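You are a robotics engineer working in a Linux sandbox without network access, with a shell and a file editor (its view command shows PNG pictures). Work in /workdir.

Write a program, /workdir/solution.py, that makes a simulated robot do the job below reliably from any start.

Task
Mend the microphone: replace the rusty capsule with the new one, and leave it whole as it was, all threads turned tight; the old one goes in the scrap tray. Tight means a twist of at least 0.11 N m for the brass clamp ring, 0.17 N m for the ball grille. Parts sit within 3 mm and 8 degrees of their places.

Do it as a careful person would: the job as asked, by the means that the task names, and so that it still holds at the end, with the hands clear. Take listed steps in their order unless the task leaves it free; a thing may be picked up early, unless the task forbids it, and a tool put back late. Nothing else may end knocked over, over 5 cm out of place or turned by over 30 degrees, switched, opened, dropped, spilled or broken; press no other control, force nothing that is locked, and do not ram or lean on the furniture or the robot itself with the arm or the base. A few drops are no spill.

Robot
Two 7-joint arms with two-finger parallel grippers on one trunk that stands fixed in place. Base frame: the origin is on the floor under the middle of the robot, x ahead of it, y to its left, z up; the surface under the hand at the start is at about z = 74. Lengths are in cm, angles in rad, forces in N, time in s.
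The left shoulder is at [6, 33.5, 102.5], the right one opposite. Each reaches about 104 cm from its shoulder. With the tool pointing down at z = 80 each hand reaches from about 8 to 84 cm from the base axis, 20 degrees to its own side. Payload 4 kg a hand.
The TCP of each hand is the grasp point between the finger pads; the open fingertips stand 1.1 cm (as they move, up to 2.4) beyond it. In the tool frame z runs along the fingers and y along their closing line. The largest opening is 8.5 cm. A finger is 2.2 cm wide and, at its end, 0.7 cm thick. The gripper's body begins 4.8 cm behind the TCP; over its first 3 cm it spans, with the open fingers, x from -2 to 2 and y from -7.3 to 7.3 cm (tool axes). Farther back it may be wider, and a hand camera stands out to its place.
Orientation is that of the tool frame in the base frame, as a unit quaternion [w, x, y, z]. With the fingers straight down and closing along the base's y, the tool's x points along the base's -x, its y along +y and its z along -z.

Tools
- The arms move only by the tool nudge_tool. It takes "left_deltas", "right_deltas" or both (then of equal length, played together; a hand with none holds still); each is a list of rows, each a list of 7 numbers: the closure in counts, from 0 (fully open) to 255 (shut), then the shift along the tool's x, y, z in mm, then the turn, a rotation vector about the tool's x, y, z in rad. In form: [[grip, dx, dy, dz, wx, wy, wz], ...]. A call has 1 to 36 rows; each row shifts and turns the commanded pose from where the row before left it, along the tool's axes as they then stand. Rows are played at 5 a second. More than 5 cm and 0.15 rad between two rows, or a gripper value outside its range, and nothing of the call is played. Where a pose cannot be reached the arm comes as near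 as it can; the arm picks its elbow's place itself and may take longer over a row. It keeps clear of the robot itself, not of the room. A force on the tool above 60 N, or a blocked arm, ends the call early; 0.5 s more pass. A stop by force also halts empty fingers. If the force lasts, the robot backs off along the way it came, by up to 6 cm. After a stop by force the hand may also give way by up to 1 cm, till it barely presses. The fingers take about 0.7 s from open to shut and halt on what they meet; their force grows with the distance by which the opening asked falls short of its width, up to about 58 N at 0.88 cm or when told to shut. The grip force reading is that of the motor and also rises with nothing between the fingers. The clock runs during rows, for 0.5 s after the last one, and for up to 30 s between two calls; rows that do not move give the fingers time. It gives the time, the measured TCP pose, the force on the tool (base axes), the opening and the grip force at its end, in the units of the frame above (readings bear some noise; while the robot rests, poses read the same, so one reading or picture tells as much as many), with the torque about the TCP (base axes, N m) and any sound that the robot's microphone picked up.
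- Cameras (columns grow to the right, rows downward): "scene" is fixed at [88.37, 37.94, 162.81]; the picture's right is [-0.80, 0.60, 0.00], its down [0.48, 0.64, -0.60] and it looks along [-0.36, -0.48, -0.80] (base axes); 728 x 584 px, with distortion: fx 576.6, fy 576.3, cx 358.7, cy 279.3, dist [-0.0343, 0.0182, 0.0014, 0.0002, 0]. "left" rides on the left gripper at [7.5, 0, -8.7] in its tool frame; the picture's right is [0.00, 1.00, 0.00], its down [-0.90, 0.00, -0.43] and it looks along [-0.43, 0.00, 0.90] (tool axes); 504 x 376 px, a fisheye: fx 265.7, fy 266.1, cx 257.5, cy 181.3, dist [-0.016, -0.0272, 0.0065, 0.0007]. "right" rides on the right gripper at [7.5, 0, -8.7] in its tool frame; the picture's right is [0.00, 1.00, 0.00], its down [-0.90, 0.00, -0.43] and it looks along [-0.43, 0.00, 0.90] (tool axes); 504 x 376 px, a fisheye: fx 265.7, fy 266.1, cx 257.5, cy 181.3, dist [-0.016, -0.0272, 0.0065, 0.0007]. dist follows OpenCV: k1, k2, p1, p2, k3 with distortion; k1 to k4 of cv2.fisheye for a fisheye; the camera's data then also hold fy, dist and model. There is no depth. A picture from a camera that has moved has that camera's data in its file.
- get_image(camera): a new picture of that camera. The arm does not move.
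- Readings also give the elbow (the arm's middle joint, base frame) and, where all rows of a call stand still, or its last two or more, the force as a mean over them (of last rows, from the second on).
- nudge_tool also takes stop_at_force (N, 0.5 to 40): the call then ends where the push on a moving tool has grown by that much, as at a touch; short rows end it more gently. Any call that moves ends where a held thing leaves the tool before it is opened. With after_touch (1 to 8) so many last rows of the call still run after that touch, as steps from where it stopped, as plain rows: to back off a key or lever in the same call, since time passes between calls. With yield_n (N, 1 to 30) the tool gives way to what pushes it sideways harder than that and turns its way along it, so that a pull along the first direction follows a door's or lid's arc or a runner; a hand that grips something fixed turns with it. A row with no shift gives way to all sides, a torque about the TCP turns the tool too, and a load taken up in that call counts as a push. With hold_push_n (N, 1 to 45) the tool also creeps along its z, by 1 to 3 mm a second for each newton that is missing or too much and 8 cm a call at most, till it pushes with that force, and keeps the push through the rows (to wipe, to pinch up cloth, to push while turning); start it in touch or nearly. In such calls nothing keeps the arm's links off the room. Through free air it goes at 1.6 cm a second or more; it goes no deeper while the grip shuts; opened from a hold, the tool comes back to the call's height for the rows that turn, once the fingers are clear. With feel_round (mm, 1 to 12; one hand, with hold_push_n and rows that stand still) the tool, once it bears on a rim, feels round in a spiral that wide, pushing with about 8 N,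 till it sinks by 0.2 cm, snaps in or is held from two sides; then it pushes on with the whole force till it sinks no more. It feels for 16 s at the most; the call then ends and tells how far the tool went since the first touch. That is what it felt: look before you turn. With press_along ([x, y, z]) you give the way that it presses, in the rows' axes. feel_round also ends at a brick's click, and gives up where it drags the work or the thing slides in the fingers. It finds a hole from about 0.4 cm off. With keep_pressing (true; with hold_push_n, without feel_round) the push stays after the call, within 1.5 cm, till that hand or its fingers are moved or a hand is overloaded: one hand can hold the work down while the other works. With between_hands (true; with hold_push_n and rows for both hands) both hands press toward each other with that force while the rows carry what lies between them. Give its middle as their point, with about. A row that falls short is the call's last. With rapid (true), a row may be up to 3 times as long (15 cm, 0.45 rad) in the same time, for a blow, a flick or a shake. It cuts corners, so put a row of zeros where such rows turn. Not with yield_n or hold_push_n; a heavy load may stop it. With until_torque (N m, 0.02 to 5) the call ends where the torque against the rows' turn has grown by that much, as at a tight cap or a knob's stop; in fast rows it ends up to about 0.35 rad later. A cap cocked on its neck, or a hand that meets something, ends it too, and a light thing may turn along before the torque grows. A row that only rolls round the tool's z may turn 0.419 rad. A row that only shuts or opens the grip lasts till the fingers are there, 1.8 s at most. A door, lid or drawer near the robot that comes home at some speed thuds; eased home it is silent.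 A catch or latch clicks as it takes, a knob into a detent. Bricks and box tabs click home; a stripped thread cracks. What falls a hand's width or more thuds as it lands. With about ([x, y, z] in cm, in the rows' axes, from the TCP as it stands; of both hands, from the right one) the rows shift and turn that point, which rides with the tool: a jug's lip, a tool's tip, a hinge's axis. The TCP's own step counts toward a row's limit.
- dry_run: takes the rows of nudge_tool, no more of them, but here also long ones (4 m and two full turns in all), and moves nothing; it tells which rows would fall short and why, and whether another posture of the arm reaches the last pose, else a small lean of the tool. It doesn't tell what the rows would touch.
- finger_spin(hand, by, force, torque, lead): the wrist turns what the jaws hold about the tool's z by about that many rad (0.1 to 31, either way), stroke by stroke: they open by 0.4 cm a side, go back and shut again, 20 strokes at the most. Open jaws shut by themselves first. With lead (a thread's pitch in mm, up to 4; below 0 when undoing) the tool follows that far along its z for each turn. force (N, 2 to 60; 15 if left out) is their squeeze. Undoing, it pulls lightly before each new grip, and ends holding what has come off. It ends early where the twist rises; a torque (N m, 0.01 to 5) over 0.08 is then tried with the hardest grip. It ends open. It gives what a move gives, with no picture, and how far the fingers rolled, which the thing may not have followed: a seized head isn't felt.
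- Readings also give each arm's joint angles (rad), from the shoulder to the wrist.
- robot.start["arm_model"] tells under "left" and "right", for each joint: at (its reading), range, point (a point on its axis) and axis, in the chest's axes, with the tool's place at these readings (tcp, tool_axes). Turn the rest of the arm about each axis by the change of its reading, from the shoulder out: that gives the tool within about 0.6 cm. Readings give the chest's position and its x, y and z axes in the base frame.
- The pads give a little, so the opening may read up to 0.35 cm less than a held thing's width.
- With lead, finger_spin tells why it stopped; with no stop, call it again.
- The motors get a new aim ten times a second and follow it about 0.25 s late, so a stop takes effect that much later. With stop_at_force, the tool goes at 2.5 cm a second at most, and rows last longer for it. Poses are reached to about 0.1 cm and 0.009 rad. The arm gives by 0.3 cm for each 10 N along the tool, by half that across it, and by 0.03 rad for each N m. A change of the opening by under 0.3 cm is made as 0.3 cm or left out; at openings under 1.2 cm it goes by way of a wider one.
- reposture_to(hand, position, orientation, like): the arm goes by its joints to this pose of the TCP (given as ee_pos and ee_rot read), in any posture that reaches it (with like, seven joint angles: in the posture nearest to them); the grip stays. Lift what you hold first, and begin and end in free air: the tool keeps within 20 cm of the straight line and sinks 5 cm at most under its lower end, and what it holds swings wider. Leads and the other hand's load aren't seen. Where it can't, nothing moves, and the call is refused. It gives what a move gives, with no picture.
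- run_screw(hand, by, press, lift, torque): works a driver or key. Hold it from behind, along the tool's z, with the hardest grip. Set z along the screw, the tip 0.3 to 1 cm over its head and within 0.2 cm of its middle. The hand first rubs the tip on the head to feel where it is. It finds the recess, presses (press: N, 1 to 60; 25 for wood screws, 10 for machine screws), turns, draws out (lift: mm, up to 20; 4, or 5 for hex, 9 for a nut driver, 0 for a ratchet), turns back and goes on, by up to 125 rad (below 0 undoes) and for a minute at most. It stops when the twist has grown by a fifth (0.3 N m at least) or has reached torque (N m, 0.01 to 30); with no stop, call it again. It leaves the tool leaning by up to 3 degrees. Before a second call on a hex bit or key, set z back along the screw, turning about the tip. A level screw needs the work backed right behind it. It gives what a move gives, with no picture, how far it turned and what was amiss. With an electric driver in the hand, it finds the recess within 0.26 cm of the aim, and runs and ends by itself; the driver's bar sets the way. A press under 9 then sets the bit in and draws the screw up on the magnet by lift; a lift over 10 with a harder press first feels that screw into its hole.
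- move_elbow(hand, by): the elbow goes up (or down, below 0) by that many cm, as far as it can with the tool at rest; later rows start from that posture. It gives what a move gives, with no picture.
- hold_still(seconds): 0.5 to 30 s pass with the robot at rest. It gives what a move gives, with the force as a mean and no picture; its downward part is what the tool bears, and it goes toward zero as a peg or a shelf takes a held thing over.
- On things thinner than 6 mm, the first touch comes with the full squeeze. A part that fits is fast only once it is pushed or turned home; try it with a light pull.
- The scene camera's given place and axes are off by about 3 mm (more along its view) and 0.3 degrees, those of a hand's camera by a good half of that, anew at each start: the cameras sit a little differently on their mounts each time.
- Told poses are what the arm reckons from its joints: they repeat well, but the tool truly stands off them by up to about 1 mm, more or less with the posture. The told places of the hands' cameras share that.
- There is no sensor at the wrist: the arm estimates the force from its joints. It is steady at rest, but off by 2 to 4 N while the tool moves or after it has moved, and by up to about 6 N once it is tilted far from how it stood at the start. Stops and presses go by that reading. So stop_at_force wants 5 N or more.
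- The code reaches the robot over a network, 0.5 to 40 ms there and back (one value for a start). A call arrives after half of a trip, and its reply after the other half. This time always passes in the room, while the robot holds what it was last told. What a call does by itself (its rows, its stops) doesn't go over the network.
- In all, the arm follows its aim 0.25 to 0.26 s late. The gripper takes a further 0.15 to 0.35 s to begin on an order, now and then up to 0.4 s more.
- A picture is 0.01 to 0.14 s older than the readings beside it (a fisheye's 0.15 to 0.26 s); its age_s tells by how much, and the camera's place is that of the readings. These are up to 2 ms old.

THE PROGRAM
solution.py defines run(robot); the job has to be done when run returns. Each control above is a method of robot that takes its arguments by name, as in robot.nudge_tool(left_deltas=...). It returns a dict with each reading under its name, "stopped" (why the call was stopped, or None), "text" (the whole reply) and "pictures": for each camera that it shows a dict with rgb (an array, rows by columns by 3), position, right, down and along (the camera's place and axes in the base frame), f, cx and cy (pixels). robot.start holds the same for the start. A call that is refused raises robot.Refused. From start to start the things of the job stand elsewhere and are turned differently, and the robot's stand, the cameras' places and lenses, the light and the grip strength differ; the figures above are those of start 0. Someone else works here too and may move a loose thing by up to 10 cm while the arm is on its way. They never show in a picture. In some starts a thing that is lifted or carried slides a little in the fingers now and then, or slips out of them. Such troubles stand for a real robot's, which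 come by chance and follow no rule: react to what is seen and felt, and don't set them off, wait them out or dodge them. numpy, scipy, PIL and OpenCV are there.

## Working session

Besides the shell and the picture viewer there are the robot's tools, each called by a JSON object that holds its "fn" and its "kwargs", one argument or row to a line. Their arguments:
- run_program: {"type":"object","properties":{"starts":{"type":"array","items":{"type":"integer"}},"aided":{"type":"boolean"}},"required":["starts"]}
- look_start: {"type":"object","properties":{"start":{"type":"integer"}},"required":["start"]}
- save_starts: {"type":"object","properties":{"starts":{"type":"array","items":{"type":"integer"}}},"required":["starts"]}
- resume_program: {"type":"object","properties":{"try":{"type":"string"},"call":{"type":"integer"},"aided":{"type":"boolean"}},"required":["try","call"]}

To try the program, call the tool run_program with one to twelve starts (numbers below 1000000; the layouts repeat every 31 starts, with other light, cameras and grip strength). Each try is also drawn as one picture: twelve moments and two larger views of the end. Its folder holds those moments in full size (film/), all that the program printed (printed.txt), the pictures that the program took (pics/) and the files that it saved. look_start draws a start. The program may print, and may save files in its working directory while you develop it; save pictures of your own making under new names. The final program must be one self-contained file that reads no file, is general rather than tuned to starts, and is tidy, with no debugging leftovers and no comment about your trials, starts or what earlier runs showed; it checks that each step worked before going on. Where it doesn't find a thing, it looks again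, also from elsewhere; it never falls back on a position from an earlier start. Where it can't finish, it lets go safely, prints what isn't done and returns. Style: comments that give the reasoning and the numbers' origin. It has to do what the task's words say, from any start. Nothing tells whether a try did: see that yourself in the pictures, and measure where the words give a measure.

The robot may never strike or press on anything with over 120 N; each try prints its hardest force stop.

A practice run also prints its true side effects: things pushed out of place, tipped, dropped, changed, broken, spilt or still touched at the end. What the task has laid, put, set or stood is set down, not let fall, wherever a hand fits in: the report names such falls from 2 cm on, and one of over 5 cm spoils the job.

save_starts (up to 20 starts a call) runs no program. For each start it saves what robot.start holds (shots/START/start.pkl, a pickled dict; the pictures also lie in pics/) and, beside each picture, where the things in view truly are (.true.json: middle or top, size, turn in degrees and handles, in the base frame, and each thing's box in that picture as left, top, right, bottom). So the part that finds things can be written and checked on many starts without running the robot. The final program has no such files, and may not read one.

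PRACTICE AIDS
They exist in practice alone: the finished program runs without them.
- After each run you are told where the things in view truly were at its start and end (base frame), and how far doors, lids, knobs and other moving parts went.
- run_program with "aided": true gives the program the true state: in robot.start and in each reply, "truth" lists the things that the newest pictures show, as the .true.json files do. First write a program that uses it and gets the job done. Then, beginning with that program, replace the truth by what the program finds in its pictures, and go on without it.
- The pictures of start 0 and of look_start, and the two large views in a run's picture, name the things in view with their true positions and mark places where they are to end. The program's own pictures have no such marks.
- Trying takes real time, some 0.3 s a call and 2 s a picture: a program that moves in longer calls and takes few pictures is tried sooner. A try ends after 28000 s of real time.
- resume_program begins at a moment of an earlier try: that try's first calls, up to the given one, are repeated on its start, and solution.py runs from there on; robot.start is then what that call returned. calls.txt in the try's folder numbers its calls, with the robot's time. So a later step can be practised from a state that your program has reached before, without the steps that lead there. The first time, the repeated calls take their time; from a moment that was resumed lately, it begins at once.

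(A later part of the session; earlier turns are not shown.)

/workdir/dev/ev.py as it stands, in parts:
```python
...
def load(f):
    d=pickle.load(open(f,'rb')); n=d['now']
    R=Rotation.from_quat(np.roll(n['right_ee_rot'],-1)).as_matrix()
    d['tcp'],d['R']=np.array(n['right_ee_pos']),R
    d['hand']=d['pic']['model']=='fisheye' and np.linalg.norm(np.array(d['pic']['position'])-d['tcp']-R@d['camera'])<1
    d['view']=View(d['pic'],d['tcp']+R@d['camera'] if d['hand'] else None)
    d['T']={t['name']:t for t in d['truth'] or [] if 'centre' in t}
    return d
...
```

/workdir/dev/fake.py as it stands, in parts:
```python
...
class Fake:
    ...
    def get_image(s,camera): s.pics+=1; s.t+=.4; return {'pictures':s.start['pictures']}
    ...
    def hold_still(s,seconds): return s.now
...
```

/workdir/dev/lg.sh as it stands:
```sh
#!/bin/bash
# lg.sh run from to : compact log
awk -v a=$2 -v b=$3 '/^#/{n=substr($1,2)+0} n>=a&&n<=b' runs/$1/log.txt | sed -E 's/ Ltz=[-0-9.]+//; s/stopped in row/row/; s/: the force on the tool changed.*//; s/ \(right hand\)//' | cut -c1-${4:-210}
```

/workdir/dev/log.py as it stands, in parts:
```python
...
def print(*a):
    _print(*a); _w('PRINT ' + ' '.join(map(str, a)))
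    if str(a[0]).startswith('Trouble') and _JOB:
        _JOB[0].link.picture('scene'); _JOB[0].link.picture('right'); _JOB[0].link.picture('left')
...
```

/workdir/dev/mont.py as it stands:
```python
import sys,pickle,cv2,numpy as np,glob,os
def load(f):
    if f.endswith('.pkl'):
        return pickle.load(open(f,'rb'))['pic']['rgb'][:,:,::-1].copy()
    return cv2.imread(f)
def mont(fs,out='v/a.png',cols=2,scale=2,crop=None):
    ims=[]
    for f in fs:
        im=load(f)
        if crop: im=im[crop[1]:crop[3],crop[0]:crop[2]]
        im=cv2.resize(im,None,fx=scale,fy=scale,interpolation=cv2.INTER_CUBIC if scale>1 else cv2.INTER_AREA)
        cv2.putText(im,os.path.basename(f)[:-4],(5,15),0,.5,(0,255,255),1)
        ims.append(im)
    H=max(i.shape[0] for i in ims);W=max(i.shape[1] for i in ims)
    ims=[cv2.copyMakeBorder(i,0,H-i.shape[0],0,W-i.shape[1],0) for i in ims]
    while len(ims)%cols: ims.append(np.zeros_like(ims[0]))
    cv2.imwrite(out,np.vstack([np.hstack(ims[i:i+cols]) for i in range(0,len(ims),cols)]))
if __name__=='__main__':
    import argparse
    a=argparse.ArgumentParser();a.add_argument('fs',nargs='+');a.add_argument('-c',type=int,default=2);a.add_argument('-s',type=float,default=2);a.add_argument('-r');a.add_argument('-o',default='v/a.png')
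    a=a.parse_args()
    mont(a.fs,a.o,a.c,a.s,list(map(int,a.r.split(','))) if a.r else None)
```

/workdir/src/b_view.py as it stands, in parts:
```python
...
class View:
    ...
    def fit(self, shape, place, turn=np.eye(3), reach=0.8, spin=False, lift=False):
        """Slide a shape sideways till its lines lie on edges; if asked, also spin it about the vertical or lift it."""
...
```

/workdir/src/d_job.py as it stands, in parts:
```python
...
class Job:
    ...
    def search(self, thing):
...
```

```bash
cd /workdir && dev/lg.sh 031_start217 189 206 330; echo; dev/lg.sh 031_start221 176 200 300
```

```text
#189 PIC right mount:grille/fetch:grille N[59.1,-4.0,89.3]y48t0
     fit fetch [ 66.15 -17.27  74.  ] -> [ 66.15 -17.23  74.  ] q=0.47
#190 t=375.0 (19) mount:grille/fetch:grille R p=[66.2,-17.3,77.38] j7=-0.29 f=[1.1,-0.3,1.0] tz=0.01 w=7.13 ff=0.0 Lz=83.33 Lfz=-0.5 TRUTH N[59.0,-4.0,89.3]y48t0
#191 t=376.6 (9) mount:grille/fetch:grille R p=[66.2,-17.3,77.4] j7=-0.29 f=[0.7,-0.2,0.9] tz=0.02 w=5.21 ff=24.5 Lz=83.33 Lfz=-0.6 TRUTH G[66.0,-17.3,76.9]y25t0
#192 t=379.3 (15) mount:grille/fetch:grille R p=[66.17,-17.25,77.33] j7=1.07 f=[0.5,0.1,0.9] tz=-0.03 w=6.41 ff=0.1 Lz=83.33 Lfz=-0.1 TRUTH N[59.1,-4.0,89.3]y48t0
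#193 t=380.6 (10) mount:grille/fetch:grille/grip:grille R p=[66.22,-17.21,77.42] j7=1.06 f=[-0.4,0.6,2.2] tz=-0.01 w=5.21 ff=39.2 Lz=83.33 Lfz=-0.5 TRUTH N[59.0,-4.0,89.3]y48t0 G[66.2,-17.3,76.9]y26t0
#194 t=381.5 (6) mount:grille/fetch:grille R p=[66.19,-17.22,80.32] j7=1.06 f=[0.5,0.8,-0.4] tz=-0.1 w=5.21 ff=39.2 Lz=83.34 Lfz=-0.3 TRUTH N[59.1,-4.0,89.3]y48t0 R[59.1,-4.0,88.3]y-159t0 G[66.2,-17.3,79.8]y26t0
#195 t=385.4 (25) mount:grille/screw_on:grille/lower_on:grille/travel R p=[59.03,-4.04,96.38] j7=2.33 f=[0.3,0.2,-0.3] tz=0.04 w=5.11 ff=30.1 Lz=83.34 Lfz=-0.4 TRUTH R[59.0,-4.0,88.3]y-159t0 G[59.1,-4.0,95.5]y119t2
#196 PIC right mount:grille/screw_on:grille/lower_on:grille N[59.0,-4.0,89.3]y48t0
     fit lower_on [59.04 -4.04 93.08] -> [58.7  -3.94 93.08] q=0.45
#197 t=386.5 (5) mount:grille/screw_on:grille/lower_on:grille R p=[59.01,-4.1,95.6] j7=2.32 f=[0.6,0.6,-0.1] tz=0.01 w=5.11 ff=29.9 Lz=83.34 Lfz=-0.5 TRUTH G[59.0,-4.1,94.8]y119t2
#198 t=391.0 (32) mount:grille/screw_on:grille/lower_on:grille R p=[59.01,-4.05,90.8] j7=2.28 f=[-0.2,1.0,-0.4] tz=0.03 w=5.11 ff=30.0 Lz=83.34 Lfz=0.5 STOP row 20
#199 t=408.1 (130) mount:grille/screw_on:grille/lower_on:grille/feel_round R p=[59.06,-4.25,90.74] j7=2.26 f=[-2.3,10.0,6.2] tz=-0.1 w=5.11 ff=30.3 Lz=83.38 Lfz=-0.4 {the right tool went since the first touch: [0.01, -0.22, -0.05]} TRUTH F[59.2,-4.3,90.4]y93t1 N[59.1,-4.2,89.3]y48t1 R[59.1,-4.2,88.3]y-159t1 G[59.1,-4.2,90.0]y118
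PRINT Trouble: the ball grille doesn't go down.
#200 PIC scene  
#201 PIC right  F[59.1,-4.3,90.4]y93t1
#202 PIC left  
#203 t=414.9 (49) recover:grille/park/travel R p=[56.1,-22.77,96.12] j7=-0.26 f=[-0.2,0.0,0.5] tz=0.04 w=5.09 ff=27.7 Lz=83.33 Lfz=-1.7 TRUTH G[56.2,-22.8,95.1]y-67t31 H[59.0,-4.0,82.0]y89t1 S[59.0,-4.1,76.8]y90t0
#204 PIC right recover:grille/park F[59.1,-3.9,90.4]y87t1 R[59.1,-4.0,88.3]y-158t1
#205 t=416.6 (11) recover:grille/park R p=[66.55,-17.84,95.92] j7=-0.28 f=[-0.7,1.5,-0.8] tz=0.04 w=5.09 ff=28.2 Lz=83.33 Lfz=-2.3 TRUTH G[66.7,-17.9,94.9]y-67t31
#206 t=418.1 (12) recover:grille/park/set_down:grille R p=[66.56,-17.81,79.96] j7=-0.31 f=[0.4,0.8,0.6] tz=-0.04 w=5.09 ff=28.3 Lz=83.33 Lfz=-1.8 TRUTH G[66.7,-17.9,78.9]y-67t31

#176 t=346.5 (10) mount:filter/fetch:filter/grip:filter R p=[47.52,-25.59,77.14] j7=-0.15 f=[-1.2,1.0,1.0] tz=-0.03 w=2.58 ff=4.3 Lz=83.28 Lfz=-1.5 TRUTH F[47.6,-25.5,75.4]y85t0
#177 t=347.6 (6) mount:filter/fetch:filter R p=[47.54,-25.58,80.12] j7=-0.15 f=[-1.7,0.3,0.2] tz=0.05 w=2.58 ff=3.8 Lz=83.28 Lfz=-1.4 TRUTH F[47.6,-25.5,78.3]y85t0
#178 t=350.5 (19) mount:filter/lower_on:filter/travel R p=[59.08,-4.09,96.02] j7=-0.49 f=[-2.4,-0.4,0.8] tz=-0.03 w=2.58 ff=4.0 Lz=83.28 Lfz=-1.4 TRUTH F[59.1,-4.0,94.2]y85t0
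#179 PIC right mount:filter/lower_on:filter F[59.1,-4.0,94.3]y85t0
     fit lower_on [59.07 -4.1  92.92] -> [59.02 -3.95 92.92] q=0.17
#180 t=351.6 (4) mount:filter/lower_on:filter R p=[59.0,-4.1,94.85] j7=-0.49 f=[-2.0,-0.1,-0.4] tz=-0.05 w=2.58 ff=3.7 Lz=83.28 Lfz=-0.9 TRUTH F[59.0,-4.0,93.1]y85t0
#181 t=353.2 (10) mount:filter/lower_on:filter R p=[59.02,-4.12,94.04] j7=-0.49 f=[-1.7,1.1,0.6] tz=-0.07 w=2.55 ff=4.1 Lz=83.28 Lfz=-1.3 STOP row 6
#182 t=355.5 (15) mount:filter/lower_on:filter R p=[59.06,-4.1,92.6] j7=-0.49 f=[-1.1,0.0,1.2] tz=-0.03 w=2.58 ff=3.5 Lz=83.28 Lfz=-1.2 STOP row 8: the held thing left the tool; the commanded pose is now the measured one TRUTH F[59.1,-4.0,92.5]y90t1
#183 t=356.6 (6) mount:filter R p=[59.07,-4.11,92.62] j7=-0.49 f=[-0.9,-0.2,1.3] tz=-0.02 w=5.17 ff=0.7 Lz=83.28 Lfz=-1.4 TRUTH F[59.4,-4.8,91.6]y94t43 N[59.0,-3.8,89.3]y87t1
#184 t=357.7 (6) mount:filter/travel R p=[59.02,-4.08,95.58] j7=-0.49 f=[-0.6,0.8,-1.4] tz=-0.12 w=5.17 ff=0.1 Lz=83.28 Lfz=-1.4 {heard: thud} TRUTH F[58.9,-15.7,75.4]y10t0 N[59.0,-3.9,89.3]y87t1
#185 PIC right mount:filter 
PRINT Trouble: the pop filter hasn't stayed on.
#186 PIC scene  
#187 PIC right  
#188 PIC left  
#189 t=360.1 (5) recover:filter R p=[59.02,-4.09,95.54] j7=-0.49 f=[-0.6,0.7,-1.4] tz=-0.12 w=7.24 ff=0.0 Lz=83.28 Lfz=-1.4
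#190 t=360.9 (3) recover:filter/press_handle L p=[59.09,-4.12,83.28] j7=2.63 f=[-1.6,4.5,-1.4] tz=0.02 w=3.13 ff=40.7
#191 t=361.6 (3) recover:filter/travel R p=[59.02,-4.09,95.54] j7=-0.49 f=[-0.7,0.7,-1.4] tz=-0.11 w=7.24 ff=0.1 Lz=83.28 Lfz=-1.4
#192 t=362.8 (6) recover:filter/straddle:filter/travel R p=[59.02,-4.08,95.53] j7=-0.50 f=[-0.6,0.1,0.2] tz=-0.09 w=5.17 ff=0.2 Lz=83.28 Lfz=-1.4
#193 t=364.6 (10) recover:filter/straddle:filter R p=[58.99,-4.08,92.09] j7=-0.50 f=[-1.9,-0.3,0.7] tz=0.06 w=5.17 ff=0.2 Lz=83.28 Lfz=-1.5
#194 t=365.8 (5) recover:filter R p=[58.99,-4.08,92.08] j7=-0.50 f=[-2.1,-1.2,0.3] tz=0.06 w=2.45 ff=0.1 Lz=83.28 Lfz=-1.5
#195 t=366.9 (5) recover:filter R p=[58.99,-4.08,92.08] j7=-0.50 f=[-2.1,-1.1,0.3] tz=0.07 w=5.17 ff=0.1 Lz=83.28 Lfz=-1.4
#196 t=368.4 (8) mount:filter/fetch:filter/search/travel R p=[59.03,-4.09,95.51] j7=-0.50 f=[-0.8,0.6,0.3] tz=-0.03 w=8.53 ff=0.1 Lz=83.28 Lfz=-1.3
#197 PIC right mount:filter/fetch:filter/search 
     find pop filter [ 58.8  -15.82  74.  ] q=1.00
     find ball grille [ 53.72 -18.42  74.  ] q=0.61
#198 t=371.0 (10) mount:filter/fetch:filter/travel R p=[58.79,-15.81,81.1] j7=0.14 f=[-0.8,0.1,0.9] tz=0.0 w=8.53 ff=0.1 Lz=83.28 Lfz=-0.9
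#199 PIC right mount:filter/fetch:filter 
     fit fetch [ 58.8  -15.82  74.  ] -> [ 58.74 -15.76  74.  ] q=0.96
#200 t=374.2 (13) mount:filter/fetch:filter R p=[58.93,-15.68,77.57] j7=0.13 f=[-2.1,1.1,5.5] tz=0.01 w=5.3 ff=1.0 Lz=83.28 Lfz=-1.1 TRUTH B[64.2,-20.4,75.9]y93t18
```

```bash
cd /workdir && python3 - <<'EOF'
import json,glob,numpy as np
for f in sorted(glob.glob('runs/030_start207/pics/*_right.json')):
    j=json.load(open(f)); c=j.get('camera',j)
    r,d,a,p=[np.array(c[k]) for k in ('right','down','along','position')]
    x=-0.9*d-0.43*a; z=-0.43*d+0.9*a
    print(f[-14:-11],(p-7.5*x+8.7*z).round(1),'yaw',round(np.degrees(np.arctan2(x[1],x[0]))),'lean',round(np.degrees(np.arccos(min(1,-z[2]/np.linalg.norm(z))))), end=' | ')
EOF
echo; awk '{printf "%s:%s%s ", $1,$2,($4=="get_image"?"P":"")}' runs/030_start207/calls.txt | cut -c300-3000
```

```text
000 [ 36.1 -10.5 116.6] yaw 180 lean 0 | 006 [64.2  6.5 94.5] yaw 180 lean 3 | 009 [64.1  6.1 94.6] yaw 0 lean 2 | 011 [64.1  6.1 94.6] yaw 0 lean 2 | 014 [64.1  6.1 94.6] yaw 0 lean 2 | 017 [64.1  6.1 94.6] yaw 0 lean 2 | 040 [ 61.2 -12.   96.2] yaw 0 lean 0 | 054 [ 61.3 -11.8  96.1] yaw 0 lean 0 | 088 [ 61.2 -11.9  95.4] yaw 0 lean 0 | 110 [59.7 30.3 96.9] yaw -5 lean 32 | 113 [61.4 29.5 88. ] yaw -3 lean 28 | 118 [59.6 29.5 95.5] yaw -4 lean 29 | 121 [64.1  6.  94.5] yaw 180 lean 2 | 123 [63.9  6.1 94.5] yaw 0 lean 2 | 125 [63.9  6.  94.5] yaw 0 lean 2 | 127 [63.9  6.  94.5] yaw 0 lean 2 | 131 [63.9  6.  94.5] yaw 0 lean 2 | 133 [ 62.5 -10.3  95.5] yaw 0 lean 0 | 135 [ 62.3 -10.7  82.8] yaw 0 lean 0 | 143 [64.2  6.1 96.9] yaw 90 lean 4 | 155 [ 68.4 -30.7  95.6] yaw 0 lean 0 | 157 [ 68.3 -30.5  80.7] yaw 30 lean 0 | 165 [64.1  5.9 95.7] yaw 180 lean 3 | 186 [ 61.2 -12.1  95.7] yaw 0 lean 0 | 192 [ 68.4 -30.5  95.6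] yaw 0 lean 0 | 194 [ 68.4 -30.7  80.7] yaw 30 lean 0 | 199 [ 68.3 -30.7  95.6] yaw 0 lean 0 | 202 [ 68.2 -25.2  80.6] yaw -60 lean 0 | 207 [64.1  6.  95.7] yaw -180 lean 3 | 235 [ 58.2 -27.3  95.7] yaw 0 lean 0 | 237 [ 58.2 -27.1  81.2] yaw 0 lean 0 | 244 [64.2  6.1 96.2] yaw 90 lean 3 | 250 [64.1  6.  95.6] yaw 90 lean 3 | 252 [ 66.5 -20.1  95.6] yaw 0 lean 0 | 254 [ 66.4 -20.3  81.3] yaw 0 lean 0 | 262 [64.1  6.  96.4] yaw -180 lean 3 | 264 [ 61.2 -12.   96.4] yaw 0 lean 0 | 270 [ 66.5 -20.3  95.5] yaw 0 lean 0 | 272 [ 66.5 -20.4  81.3] yaw 0 lean 0 | 282 [ 61.1 -11.9  96.4] yaw 0 lean 0 | 288 [ 66.6 -20.4  95.6] yaw 0 lean 0 | 290 [ 65.5 -19.5  81.3] yaw 0 lean 0 | 298 [64.1  5.9 96.4] yaw 180 lean 3 | 329 [64.2  6.  95.6] yaw 0 lean 3 | 
39:98.5 40:98.8P 41:100.4 42:102.7 43:105.2 44:106.3 45:107.0 46:112.4 47:115.1 48:117.2 49:117.9 50:125.3 51:128.3 52:130.4 53:131.1 54:132.4 55:133.1 56:139.0 57:141.7 58:143.5 59:144.2 60:150.4 61:157.3 62:159.1 63:165.4 64:168.0 65:173.6 66:174.0P 67:175.6 68:177.1 69:179.8 70:180.9 71:185.3 72:188.4 73:189.8 74:190.7 75:191.6 76:192.5 77:193.4 78:195.2 79:195.9 80:199.1 81:199.8 82:201.5 83:206.0 84:208.0 85:208.3P 86:209.8 87:210.1P 88:211.3 89:213.9 90:215.2 91:217.8 92:218.2P 93:224.1 94:224.5P 95:228.8 96:229.1P 97:232.5 98:232.8P 99:234.3 100:234.6P 101:237.0 102:238.1 103:238.4P 104:240.4 105:240.8P 106:242.7 107:243.0P 108:245.3 109:247.3 110:250.0 111:251.3 112:252.2 113:254.8 114:255.1P 115:256.3 116:258.5 117:259.4 118:260.3 119:261.2 120:262.2 121:263.1 122:264.0 123:265.3 124:268.9 125:269.2P 126:271.3 127:271.6P 128:274.2 129:275.9 130:278.8 131:280.0 132:280.9 133:288.7 134:289.1P 135:289.8 136:293.4 137:294.6 138:295.8 139:301.8 140:302.9 141:304.0 142:304.7 143:306.0 144:306.8 145:308.0 146:310.7 147:312.5 148:313.3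 149:319.6 150:322.1 151:327.6 152:328.0P 153:329.6 154:331.1 155:333.8 156:334.9 157:337.4 158:337.8P 159:339.9 160:340.3P 161:341.0 162:341.8 163:343.5 164:344.6 165:344.9P 166:348.1 167:348.4P 168:351.4 169:353.1 170:354.0 171:361.7 172:362.0P 173:363.0 174:366.7 175:367.9 176:369.2 177:375.2 178:376.3 179:382.2 180:384.2 181:391.4 182:392.6 183:396.8 184:398.9 185:400.8 186:401.9 187:404.0 188:405.5 189:406.8 190:408.7 191:410.6 192:411.9 193:413.6 194:415.1 195:416.3 196:419.3 197:419.6P 198:421.3 199:421.6P 200:424.2 201:425.5 202:428.3 203:429.6 204:430.5 205:434.5 206:434.8P 207:435.6 208:437.6 209:438.9 210:440.1 211:440.4P 212:443.3 213:443.7P 214:445.3 215:445.6P 216:448.0 217:449.8 218:452.5 219:454.3 220:455.2 221:459.4 222:459.7P 223:464.9 224:465.2P 225:466.4 226:467.9 227:470.3 228:471.6 229:474.0 230:474.3P 231:476.0 232:476.3P 233:478.9 234:480.7 235:483.4 236:485.3 237:486.2 238:490.4 239:495.5 240:496.6 241:496.9P 242:498.3 243:499.8 244:501.5 245:502.6 246:505.0 247:505.4P 248:507.0 249:507.3P 250:509.7 251:511.5 252:514.5 253:516.4 254:517.3 255:521.2 256:521.6P 257:522.4 258:527.2 259:528.4 260:530.0 261:537.4 262:538.5 263:544.4 264:545.5 265:548.1 266:549.2 267:550.4 268:551.7 269:556.8 270:557.9 271:564.0 272:565.1 273:571.2 274:572.4 275:573.5 276:575.0 277:576.1 278:577.5 279:579.0 280:580.1 281:583.0 282:583.7 283:585.2 284:589.7 285:590.0P 286:590.9 287:591.6 288:593.5 
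```

```bash
cd /workdir && cat > dev/ins.py <<'EOF'
import re,glob,sys
part=sys.argv[1]; key={'filter':'F','ring':'R','grille':'G','capsule':'N'}[part]
for d in sorted(sum((glob.glob('runs/'+p) for p in sys.argv[2:]),[])):
    try: L=open(d+'/log.txt').read().split('\n')
    except: continue
    T={}; out=[]
    for l in L:
        for k,c,t in re.findall(r'\b([A-Z])\[(.*?)\]y-?\d+t(\d+)',l): T[k]=([float(x) for x in c.split(',')],int(t))
        if 'fit lower_on' in l and out and out[-1]=='P':
            a,b=[[float(x) for x in s.split()] for s in re.findall(r'\[(.*?)\]',l)]
            out[-1]=f"| fit({b[0]-a[0]:+.2f},{b[1]-a[1]:+.2f}) {l.split()[-1]}"
        if f'lower_on:{part}' in l and 'PIC right' in l: out.append('P')
        elif f'lower_on:{part}' in l and ' R p' in l and 'travel' not in l:
            m=re.search(r' R p=\[(.*?)\] j7=\S+ f=\[(.*?)\] tz=\S+ w=(\S+) ff=(\S+)',l); p=[float(x) for x in m[1].split(',')]
            N=T.get('N' if key!='N' else 'H',([0,0,0],0))[0]; F,t=T[key]
            if out[-1].startswith('|'): out.append(f"part-tcp({F[0]-p[0]:+.1f},{F[1]-p[1]:+.1f},{F[2]-p[2]:+.1f})t{t} tcp-mic({p[0]-N[0]:+.1f},{p[1]-N[1]:+.1f}) w{m[3]}")
            else: out.append(f"{'FEEL' if 'feel' in l else ''}z{p[2]:.2f}/w{m[3]}"+('LEFT' if 'left the tool' in l else ''))
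    if out: print(d[5:].replace('start',''),' '.join(out))
EOF
python3 dev/ins.py filter '025*' '027*' '028*' '031*'
```

```text
025_101 | fit(-0.18,-0.06) q=0.39 part-tcp(-0.1,-0.0,-1.4)t0 tcp-mic(+0.2,+0.0) w2.73 z91.66/w3.15
025_103 | fit(+0.02,+0.23) q=0.29 part-tcp(-0.0,-0.1,-1.4)t0 tcp-mic(+0.0,+0.1) w2.65 z93.50/w3.08 z91.52/w3.16
025_106 | fit(+0.10,+0.06) q=0.19 part-tcp(-0.0,-0.0,-1.5)t0 tcp-mic(+0.0,+0.1) w2.76 z91.81/w3.15
025_108 | fit(+0.19,-0.09) q=0.37 part-tcp(-0.1,-0.1,-1.3)t0 tcp-mic(-0.0,-0.0) w2.66 z93.40/w3.11 z91.53/w3.15
025_112 | fit(-0.26,-0.09) q=0.29 part-tcp(-0.0,+0.0,-1.4)t0 tcp-mic(+0.0,+0.1) w2.67 z91.69/w3.17
027_117 | fit(+0.34,+0.05) q=0.31 part-tcp(+0.0,-0.1,-1.8)t0 tcp-mic(+0.0,+0.1) w2.72 z94.11/w3.12 z92.12/w3.16
027_118 | fit(+0.06,+0.12) q=0.28 part-tcp(+0.1,-0.1,-1.8)t0 tcp-mic(+0.0,+0.0) w2.57 z92.04/w3.16
027_120 | fit(-0.20,-0.31) q=0.40 part-tcp(-0.0,+0.0,-1.5)t0 tcp-mic(+0.0,+0.1) w2.68 z93.29/w2.68 z92.67/w2.68 FEELz91.25/w3.12
027_131 | fit(+0.27,+0.08) q=0.33 part-tcp(-0.0,+0.0,-1.7)t0 tcp-mic(-0.1,+0.1) w2.64 z92.04/w3.17
027_134 | fit(+0.38,+0.10) q=0.35 part-tcp(-0.0,+0.0,-1.7)t0 tcp-mic(+0.0,-0.1) w2.59 z93.87/w3.07 z91.84/w3.17
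027_137 | fit(-0.20,+0.05) q=0.35 part-tcp(-0.0,+0.1,-1.6)t0 tcp-mic(+0.0,+0.0) w2.76 z93.78/w3.12 z91.78/w3.16
027_140 | fit(+0.07,+0.12) q=0.32 part-tcp(-0.1,-0.1,-1.8)t0 tcp-mic(+0.1,+0.1) w2.72 z92.02/w3.16
027_18 | fit(+0.11,+0.07) q=0.33 part-tcp(+0.0,-0.0,-1.8)t0 tcp-mic(-0.0,+0.1) w2.73 z92.11/w3.15
028_141 | fit(+0.13,-0.40) q=0.28 part-tcp(-0.0,+0.0,-1.3)t0 tcp-mic(+0.1,+0.0) w2.49 z93.75/w2.49 z93.50/w2.49 FEELz91.19/w3.12
028_142 | fit(+0.15,+0.13) q=0.29 part-tcp(-0.0,+0.1,-1.8)t0 tcp-mic(+0.0,+0.0) w2.75 z92.05/w3.16
028_143 | fit(-0.30,+0.08) q=0.29 part-tcp(+0.0,-0.0,-1.7)t0 tcp-mic(+0.0,+0.1) w2.69 z92.09/w3.2
028_144 | fit(+0.20,-0.13) q=0.44 part-tcp(-0.1,+0.0,-1.5)t0 tcp-mic(+0.2,-0.2) w2.71 z93.75/w3.12 z91.90/w3.17
028_145 | fit(-0.30,+0.06) q=0.34 part-tcp(+0.0,+0.0,-1.8)t3 tcp-mic(+0.1,-0.0) w2.65 z93.87/w3.13 z92.04/w3.16
028_146 | fit(-0.31,+0.02) q=0.20 part-tcp(-0.0,-0.0,-1.9)t0 tcp-mic(+0.0,+0.0) w2.64 z94.15/w3.13 z92.19/w3.16
028_147 | fit(-0.22,+0.12) q=0.34 part-tcp(-0.0,+0.2,-1.7)t0 tcp-mic(+0.0,-0.2) w2.72 z93.95/w3.16 z92.08/w3.2
028_148 | fit(+0.18,+0.06) q=0.31 part-tcp(-0.0,+0.1,-1.8)t0 tcp-mic(+0.0,-0.2) w2.73 z93.72/w3.13 z92.85/w3.16 FEELz92.03/w3.16
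028_150 | fit(+0.09,-0.29) q=0.37 part-tcp(-0.0,+0.0,-1.2)t0 tcp-mic(+0.1,-0.0) w2.72 z91.58/w3.16
028_153 | fit(+0.00,+0.27) q=0.28 part-tcp(+0.0,-0.0,-1.8)t0 tcp-mic(-0.1,-0.2) w2.6 z94.16/w2.6 z93.85/w3.12 FEELz91.91/w3.16
028_154 | fit(+0.11,-0.04) q=0.35 part-tcp(+0.0,+0.1,-1.8)t0 tcp-mic(-0.1,-0.1) w2.68 z92.11/w3.17
031_207 | fit(-0.28,-0.01) q=0.35 part-tcp(+0.0,+0.1,-1.8)t2 tcp-mic(+0.1,-0.1) w2.75 z93.81/w3.07 z91.78/w3.17
031_209 | fit(+0.23,+0.03) q=0.35 part-tcp(+0.0,+0.0,-1.8)t0 tcp-mic(-0.0,-0.2) w2.72 z93.77/w3.16 z92.94/w3.2 FEELz91.85/w3.2
031_212 | fit(+0.18,-0.10) q=0.30 part-tcp(-0.0,+0.1,-1.7)t0 tcp-mic(+0.0,+0.0) w2.77 z91.87/w3.16
031_213 | fit(-0.34,+0.08) q=0.28 part-tcp(-0.0,+0.1,-1.7)t0 tcp-mic(+0.0,+0.0) w2.6 z93.88/w3.08 z91.84/w3.16
031_214 | fit(-0.26,+0.03) q=0.35 part-tcp(+0.1,+0.0,-1.8)t0 tcp-mic(-0.1,-0.1) w2.73 z93.95/w3.12 z92.08/w3.15
031_215 | fit(+0.21,-0.02) q=0.37 part-tcp(-0.1,+0.0,-1.7)t0 tcp-mic(+0.2,-0.2) w2.75 z93.77/w3.12 z93.82/w3.15 FEELz91.92/w3.15 | fit(+0.20,+0.06) q=0.34 part-tcp(-0.1,+0.1,-1.7)t0 tcp-mic(-0.0,-0.1) w2.75 z93.78/w3.12 z91.79/w3.15
031_216 | fit(+0.17,+0.18) q=0.44 part-tcp(+0.0,-0.1,-1.7)t0 tcp-mic(-0.0,+0.1) w2.79 z93.91/w3.15 z91.96/w3.19
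031_217 | fit(+0.06,+0.31) q=0.29 part-tcp(-0.0,-0.0,-1.8)t0 tcp-mic(+0.0,-0.1) w2.64 z93.94/w3.07 z91.90/w3.17
031_218 | fit(+0.28,+0.10) q=0.36 part-tcp(-0.0,+0.1,-1.7)t0 tcp-mic(+0.2,+0.0) w2.72 z93.78/w3.11 z92.05/w3.17
031_219 | fit(+0.28,+0.10) q=0.27 part-tcp(-0.1,+0.1,-1.8)t0 tcp-mic(-0.0,-0.1) w2.65 z94.14/w2.6 z93.77/w3.08 FEELz91.59/w3.16
031_220 | fit(+0.06,+0.13) q=0.24 part-tcp(-0.0,-0.0,-1.8)t0 tcp-mic(+0.0,+0.0) w2.65 z94.04/w3.13 z92.09/w3.16
031_221 | fit(-0.05,+0.15) q=0.17 part-tcp(+0.0,+0.1,-1.8)t0 tcp-mic(+0.0,-0.2) w2.58 z94.04/w2.55 z92.60/w2.58LEFT | fit(-0.17,+0.14) q=0.31 part-tcp(+0.1,+0.1,-1.6)t0 tcp-mic(-0.0,-0.2) w2.72 z91.90/w3.16
```

```bash
cd /workdir && python3 dev/mont.py runs/031_start221/p179.pkl runs/031_start215/p169.pkl runs/031_start217/p196.pkl runs/030_start207/pics/165_right.png runs/030_start207/pics/207_right.png runs/030_start207/pics/262_right.png runs/030_start207/pics/264_right.png runs/030_start207/pics/282_right.png runs/030_start207/pics/298_right.png -c 3 -s 2 -r 140,150,380,340
```

```text
(no output)
```

View /workdir/v/a.png

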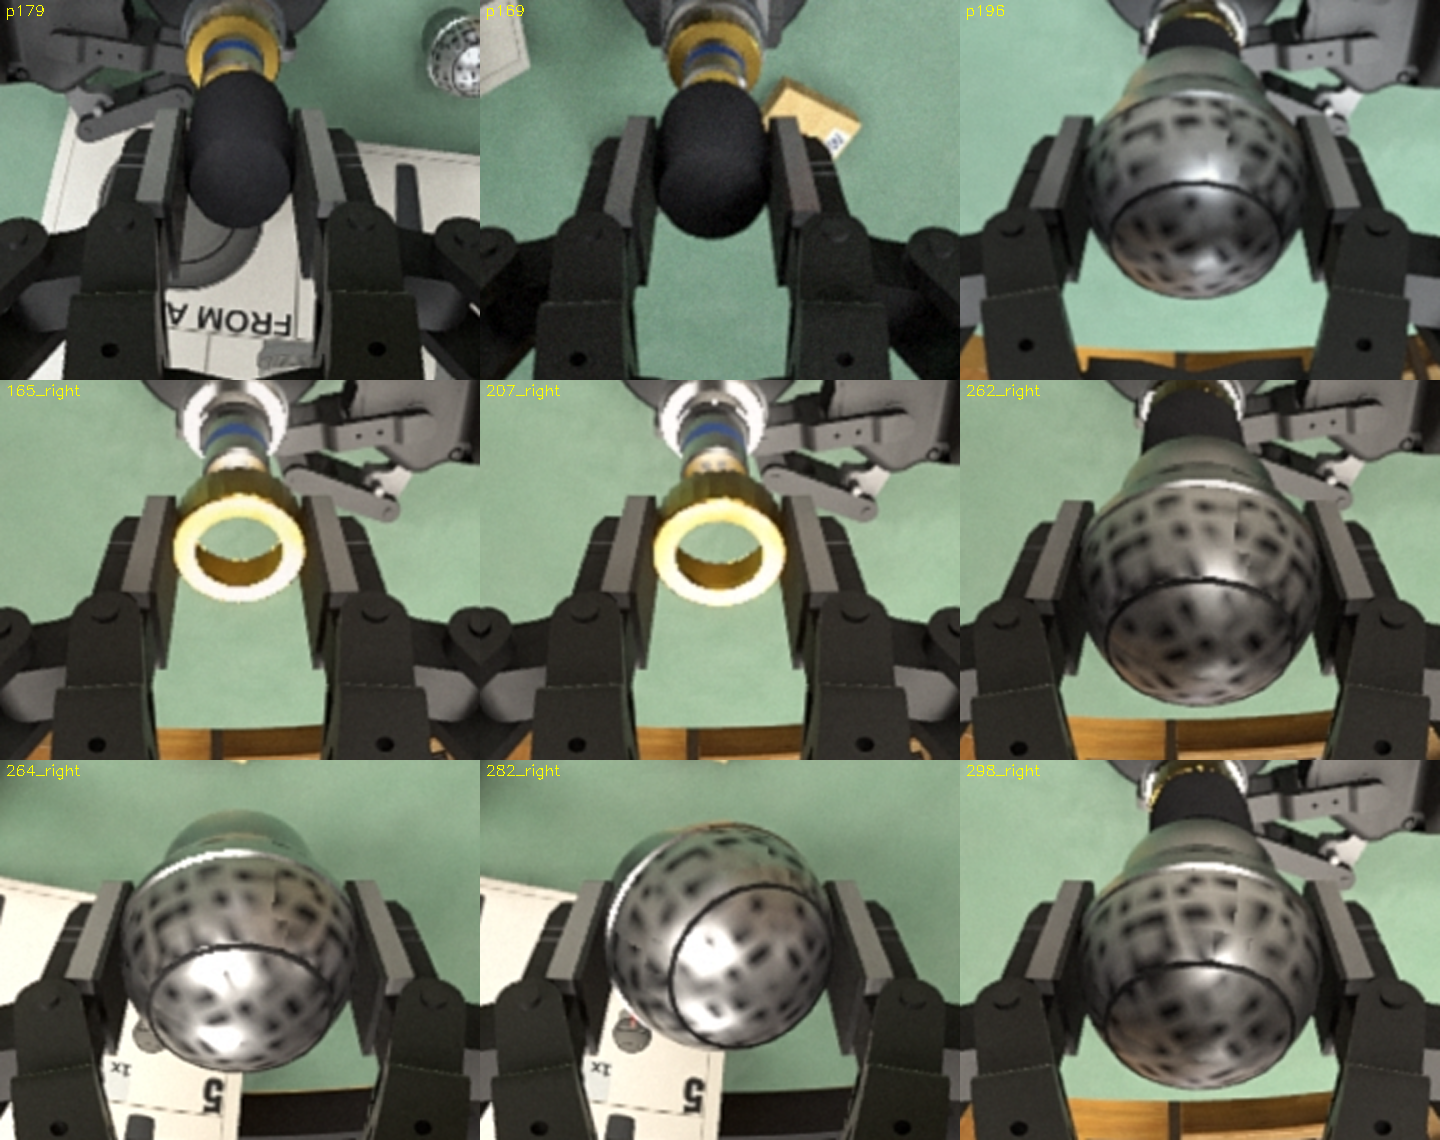

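```bash
cd /workdir && cat > solution.py <<'EOF'
import cv2
def run(robot):
    def show(r):
        for k in ('clock','stopped','right_ee_pos','right_ee_rot','right_contact_force','right_opening','right_finger_force','right_joint angles','left_ee_pos','left_contact_force'): print(k, r.get(k), end='; ')
        print([(t['name'],t['centre'],t['tilt']) for t in r.get('truth',[]) if 'centre' in t])
    show(robot.start)
    for c in ('right','left','scene'):
        r = robot.get_image(camera=c); show(r) if c=='right' else print([(t['name'],t['centre'],t['tilt']) for t in r.get('truth',[]) if 'centre' in t])
        cv2.imwrite(f'q_{c}.png', r['pictures'][c]['rgb'][:,:,::-1])
    show(robot.hold_still(seconds=2))
EOF
```

```text
(no output)
```

{"fn": "resume_program", "kwargs": {
  "try": "030_start207",
  "call": 238,
  "aided": true
}}

```text
start 207: the program ran to its end; ended at 493 s after 4 calls; force stops 0; side effects: mr handle is still touched; mr grille is still touched; picture: runs/033_start207/film.png
truly, at the start (base frame, cm): new capsule middle [62.3, -10.7, 76.7], turned 70.0 degrees; ball grille middle [64.0, 6.0, 89.7], turned 90.0 degrees; scrap tray top [64.4, 29.5, 74.4], turned 77.0 degrees; microphone leaflet middle [40.6, 9.0, 87.3], turned 81.0 degrees
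truly, at the end (base frame, cm): black pop filter middle [64.1, 6.2, 90.3], turned 95.0 degrees; brass clamp ring middle [64.1, 6.1, 88.3], turned 60.0 degrees; ball grille middle [64.1, 6.0, 95.1], turned 115.0 degrees; rusty capsule middle [62.4, 28.6, 75.5], turned 147.0 degrees; microphone handle middle [64.1, 6.1, 82.0], turned 101.0 degrees; service stand middle [64.1, 6.0, 76.8], turned 91.0 degrees; capsule block middle [62.3, -10.7, 74.9], turned 70.0 degrees; microphone leaflet middle [40.6, 9.0, 87.3], turned 81.0 degrees; scrap tray middle [64.4, 29.5, 75.2], turned 77.0 degrees
6.34, 83.45]; left_contact_force [-1.2, 0.9, 1.7]; [('new capsule', [64.2, 6.6, 89.5], 4), ('ball grille', [64.4, 5.0, 95.3], 27), ('microphone handle', [64.1, 6.2, 82.1], 2), ('service stand', [64.1, 6.0, 76.9], 1), ('capsule block', [62.3, -10.7, 74.9], 0), ('microphone leaflet', [40.6, 9.0, 87.3], 0), ('scrap tray', [64.4, 29.5, 75.2], 0)]
clock None; stopped None; right_ee_pos None; right_ee_rot None; right_contact_force None; right_opening None; right_finger_force None; right_joint angles None; left_ee_pos None; left_contact_force None; [('black pop filter', [64.1, 6.8, 90.5], 5), ('new capsule', [64.2, 6.6, 89.5], 4), ('brass clamp ring', [64.1, 6.5, 88.4], 2), ('ball grille', [64.4, 5.0, 95.3], 27), ('rusty capsule', [62.4, 28.6, 75.5], 95), ('microphone handle', [64.1, 6.2, 82.1], 2), ('service stand', [64.1, 6.0, 76.9], 1), ('capsule block', [62.3, -10.7, 74.9], 0), ('microphone leaflet', [40.6, 9.0, 87.3], 0), ('scrap tray', [64.4, 29.5, 75.2], 0)]
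[('black pop filter', [64.1, 6.8, 90.5], 5), ('new capsule', [64.2, 6.6, 89.4], 4), ('brass clamp ring', [64.1, 6.5, 88.4], 2), ('ball grille', [64.4, 5.0, 95.3], 28), ('rusty capsule', [62.4, 28.6, 75.5], 95), ('microphone handle', [64.1, 6.2, 82.1], 2), ('service stand', [64.1, 6.0, 76.9], 1), ('capsule block', [62.3, -10.7, 74.9], 0), ('microphone leaflet', [40.6, 9.0, 87.3], 0), ('scrap tray', [64.4, 29.5, 75.2], 0)]
[('black pop filter', [64.1, 6.8, 90.5], 5), ('brass clamp ring', [64.1, 6.5, 88.4], 2), ('ball grille', [64.4, 5.0, 95.3], 28), ('rusty capsule', [62.4, 28.6, 75.5], 95), ('microphone handle', [64.1, 6.2, 82.1], 2), ('service stand', [64.1, 6.0, 76.9], 1), ('capsule block', [62.3, -10.7, 74.9], 0), ('microphone leaflet', [40.6, 9.0, 87.3], 0), ('scrap tray', [64.4, 29.5, 75.2], 0)]
clock 493.0; stopped None; right_ee_pos [63.96, 5.98, 96.49]; right_ee_rot [0.024, -0.001, 1.0, 0.014]; right_contact_force [-0.5, -1.1, 4.4]; right_opening 5.09; right_finger_force 28.0; right_joint angles [0.503, 1.136, -0.745, 0.302, 0.689, 1.723, 2.435]; left_ee_pos [64.09, 6.07, 83.31]; left_contact_force [0.9, -1.5, 1.7]; [('black pop filter', [64.1, 6.2, 90.3], 1), ('brass clamp ring', [64.1, 6.1, 88.3], 0), ('ball grille', [64.1, 6.0, 95.1], 27), ('rusty capsule', [62.4, 28.6, 75.5], 95), ('microphone handle', [64.1, 6.1, 82.0], 0), ('service stand', [64.1, 6.0, 76.8], 0), ('capsule block', [62.3, -10.7, 74.9], 0), ('microphone leaflet', [40.6, 9.0, 87.3], 0), ('scrap tray', [64.4, 29.5, 75.2], 0)]
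```

```bash
cd /workdir; head -c 700 runs/033_start207/printed.txt; echo; python3 dev/mont.py runs/033_start207/q_right.png runs/033_start207/q_left.png runs/033_start207/q_scene.png -c 3 -s 1
```

```text
clock 490.4; stopped None; right_ee_pos [64.32, 4.98, 96.66]; right_ee_rot [0.025, 0.005, 1.0, 0.002]; right_contact_force [-0.2, -12.0, 4.8]; right_opening 5.09; right_finger_force 29.8; right_joint angles [0.504, 1.14, -0.735, 0.283, 0.702, 1.744, 2.438]; left_ee_pos [64.09, 6.34, 83.45]; left_contact_force [-1.2, 0.9, 1.7]; [('new capsule', [64.2, 6.6, 89.5], 4), ('ball grille', [64.4, 5.0, 95.3], 27), ('microphone handle', [64.1, 6.2, 82.1], 2), ('service stand', [64.1, 6.0, 76.9], 1), ('capsule block', [62.3, -10.7, 74.9], 0), ('microphone leaflet', [40.6, 9.0, 87.3], 0), ('scrap tray', [64.4, 29.5, 75.2], 0)]
clock None; stopped None; right_ee_pos None; right_ee_rot None; right_contact
```

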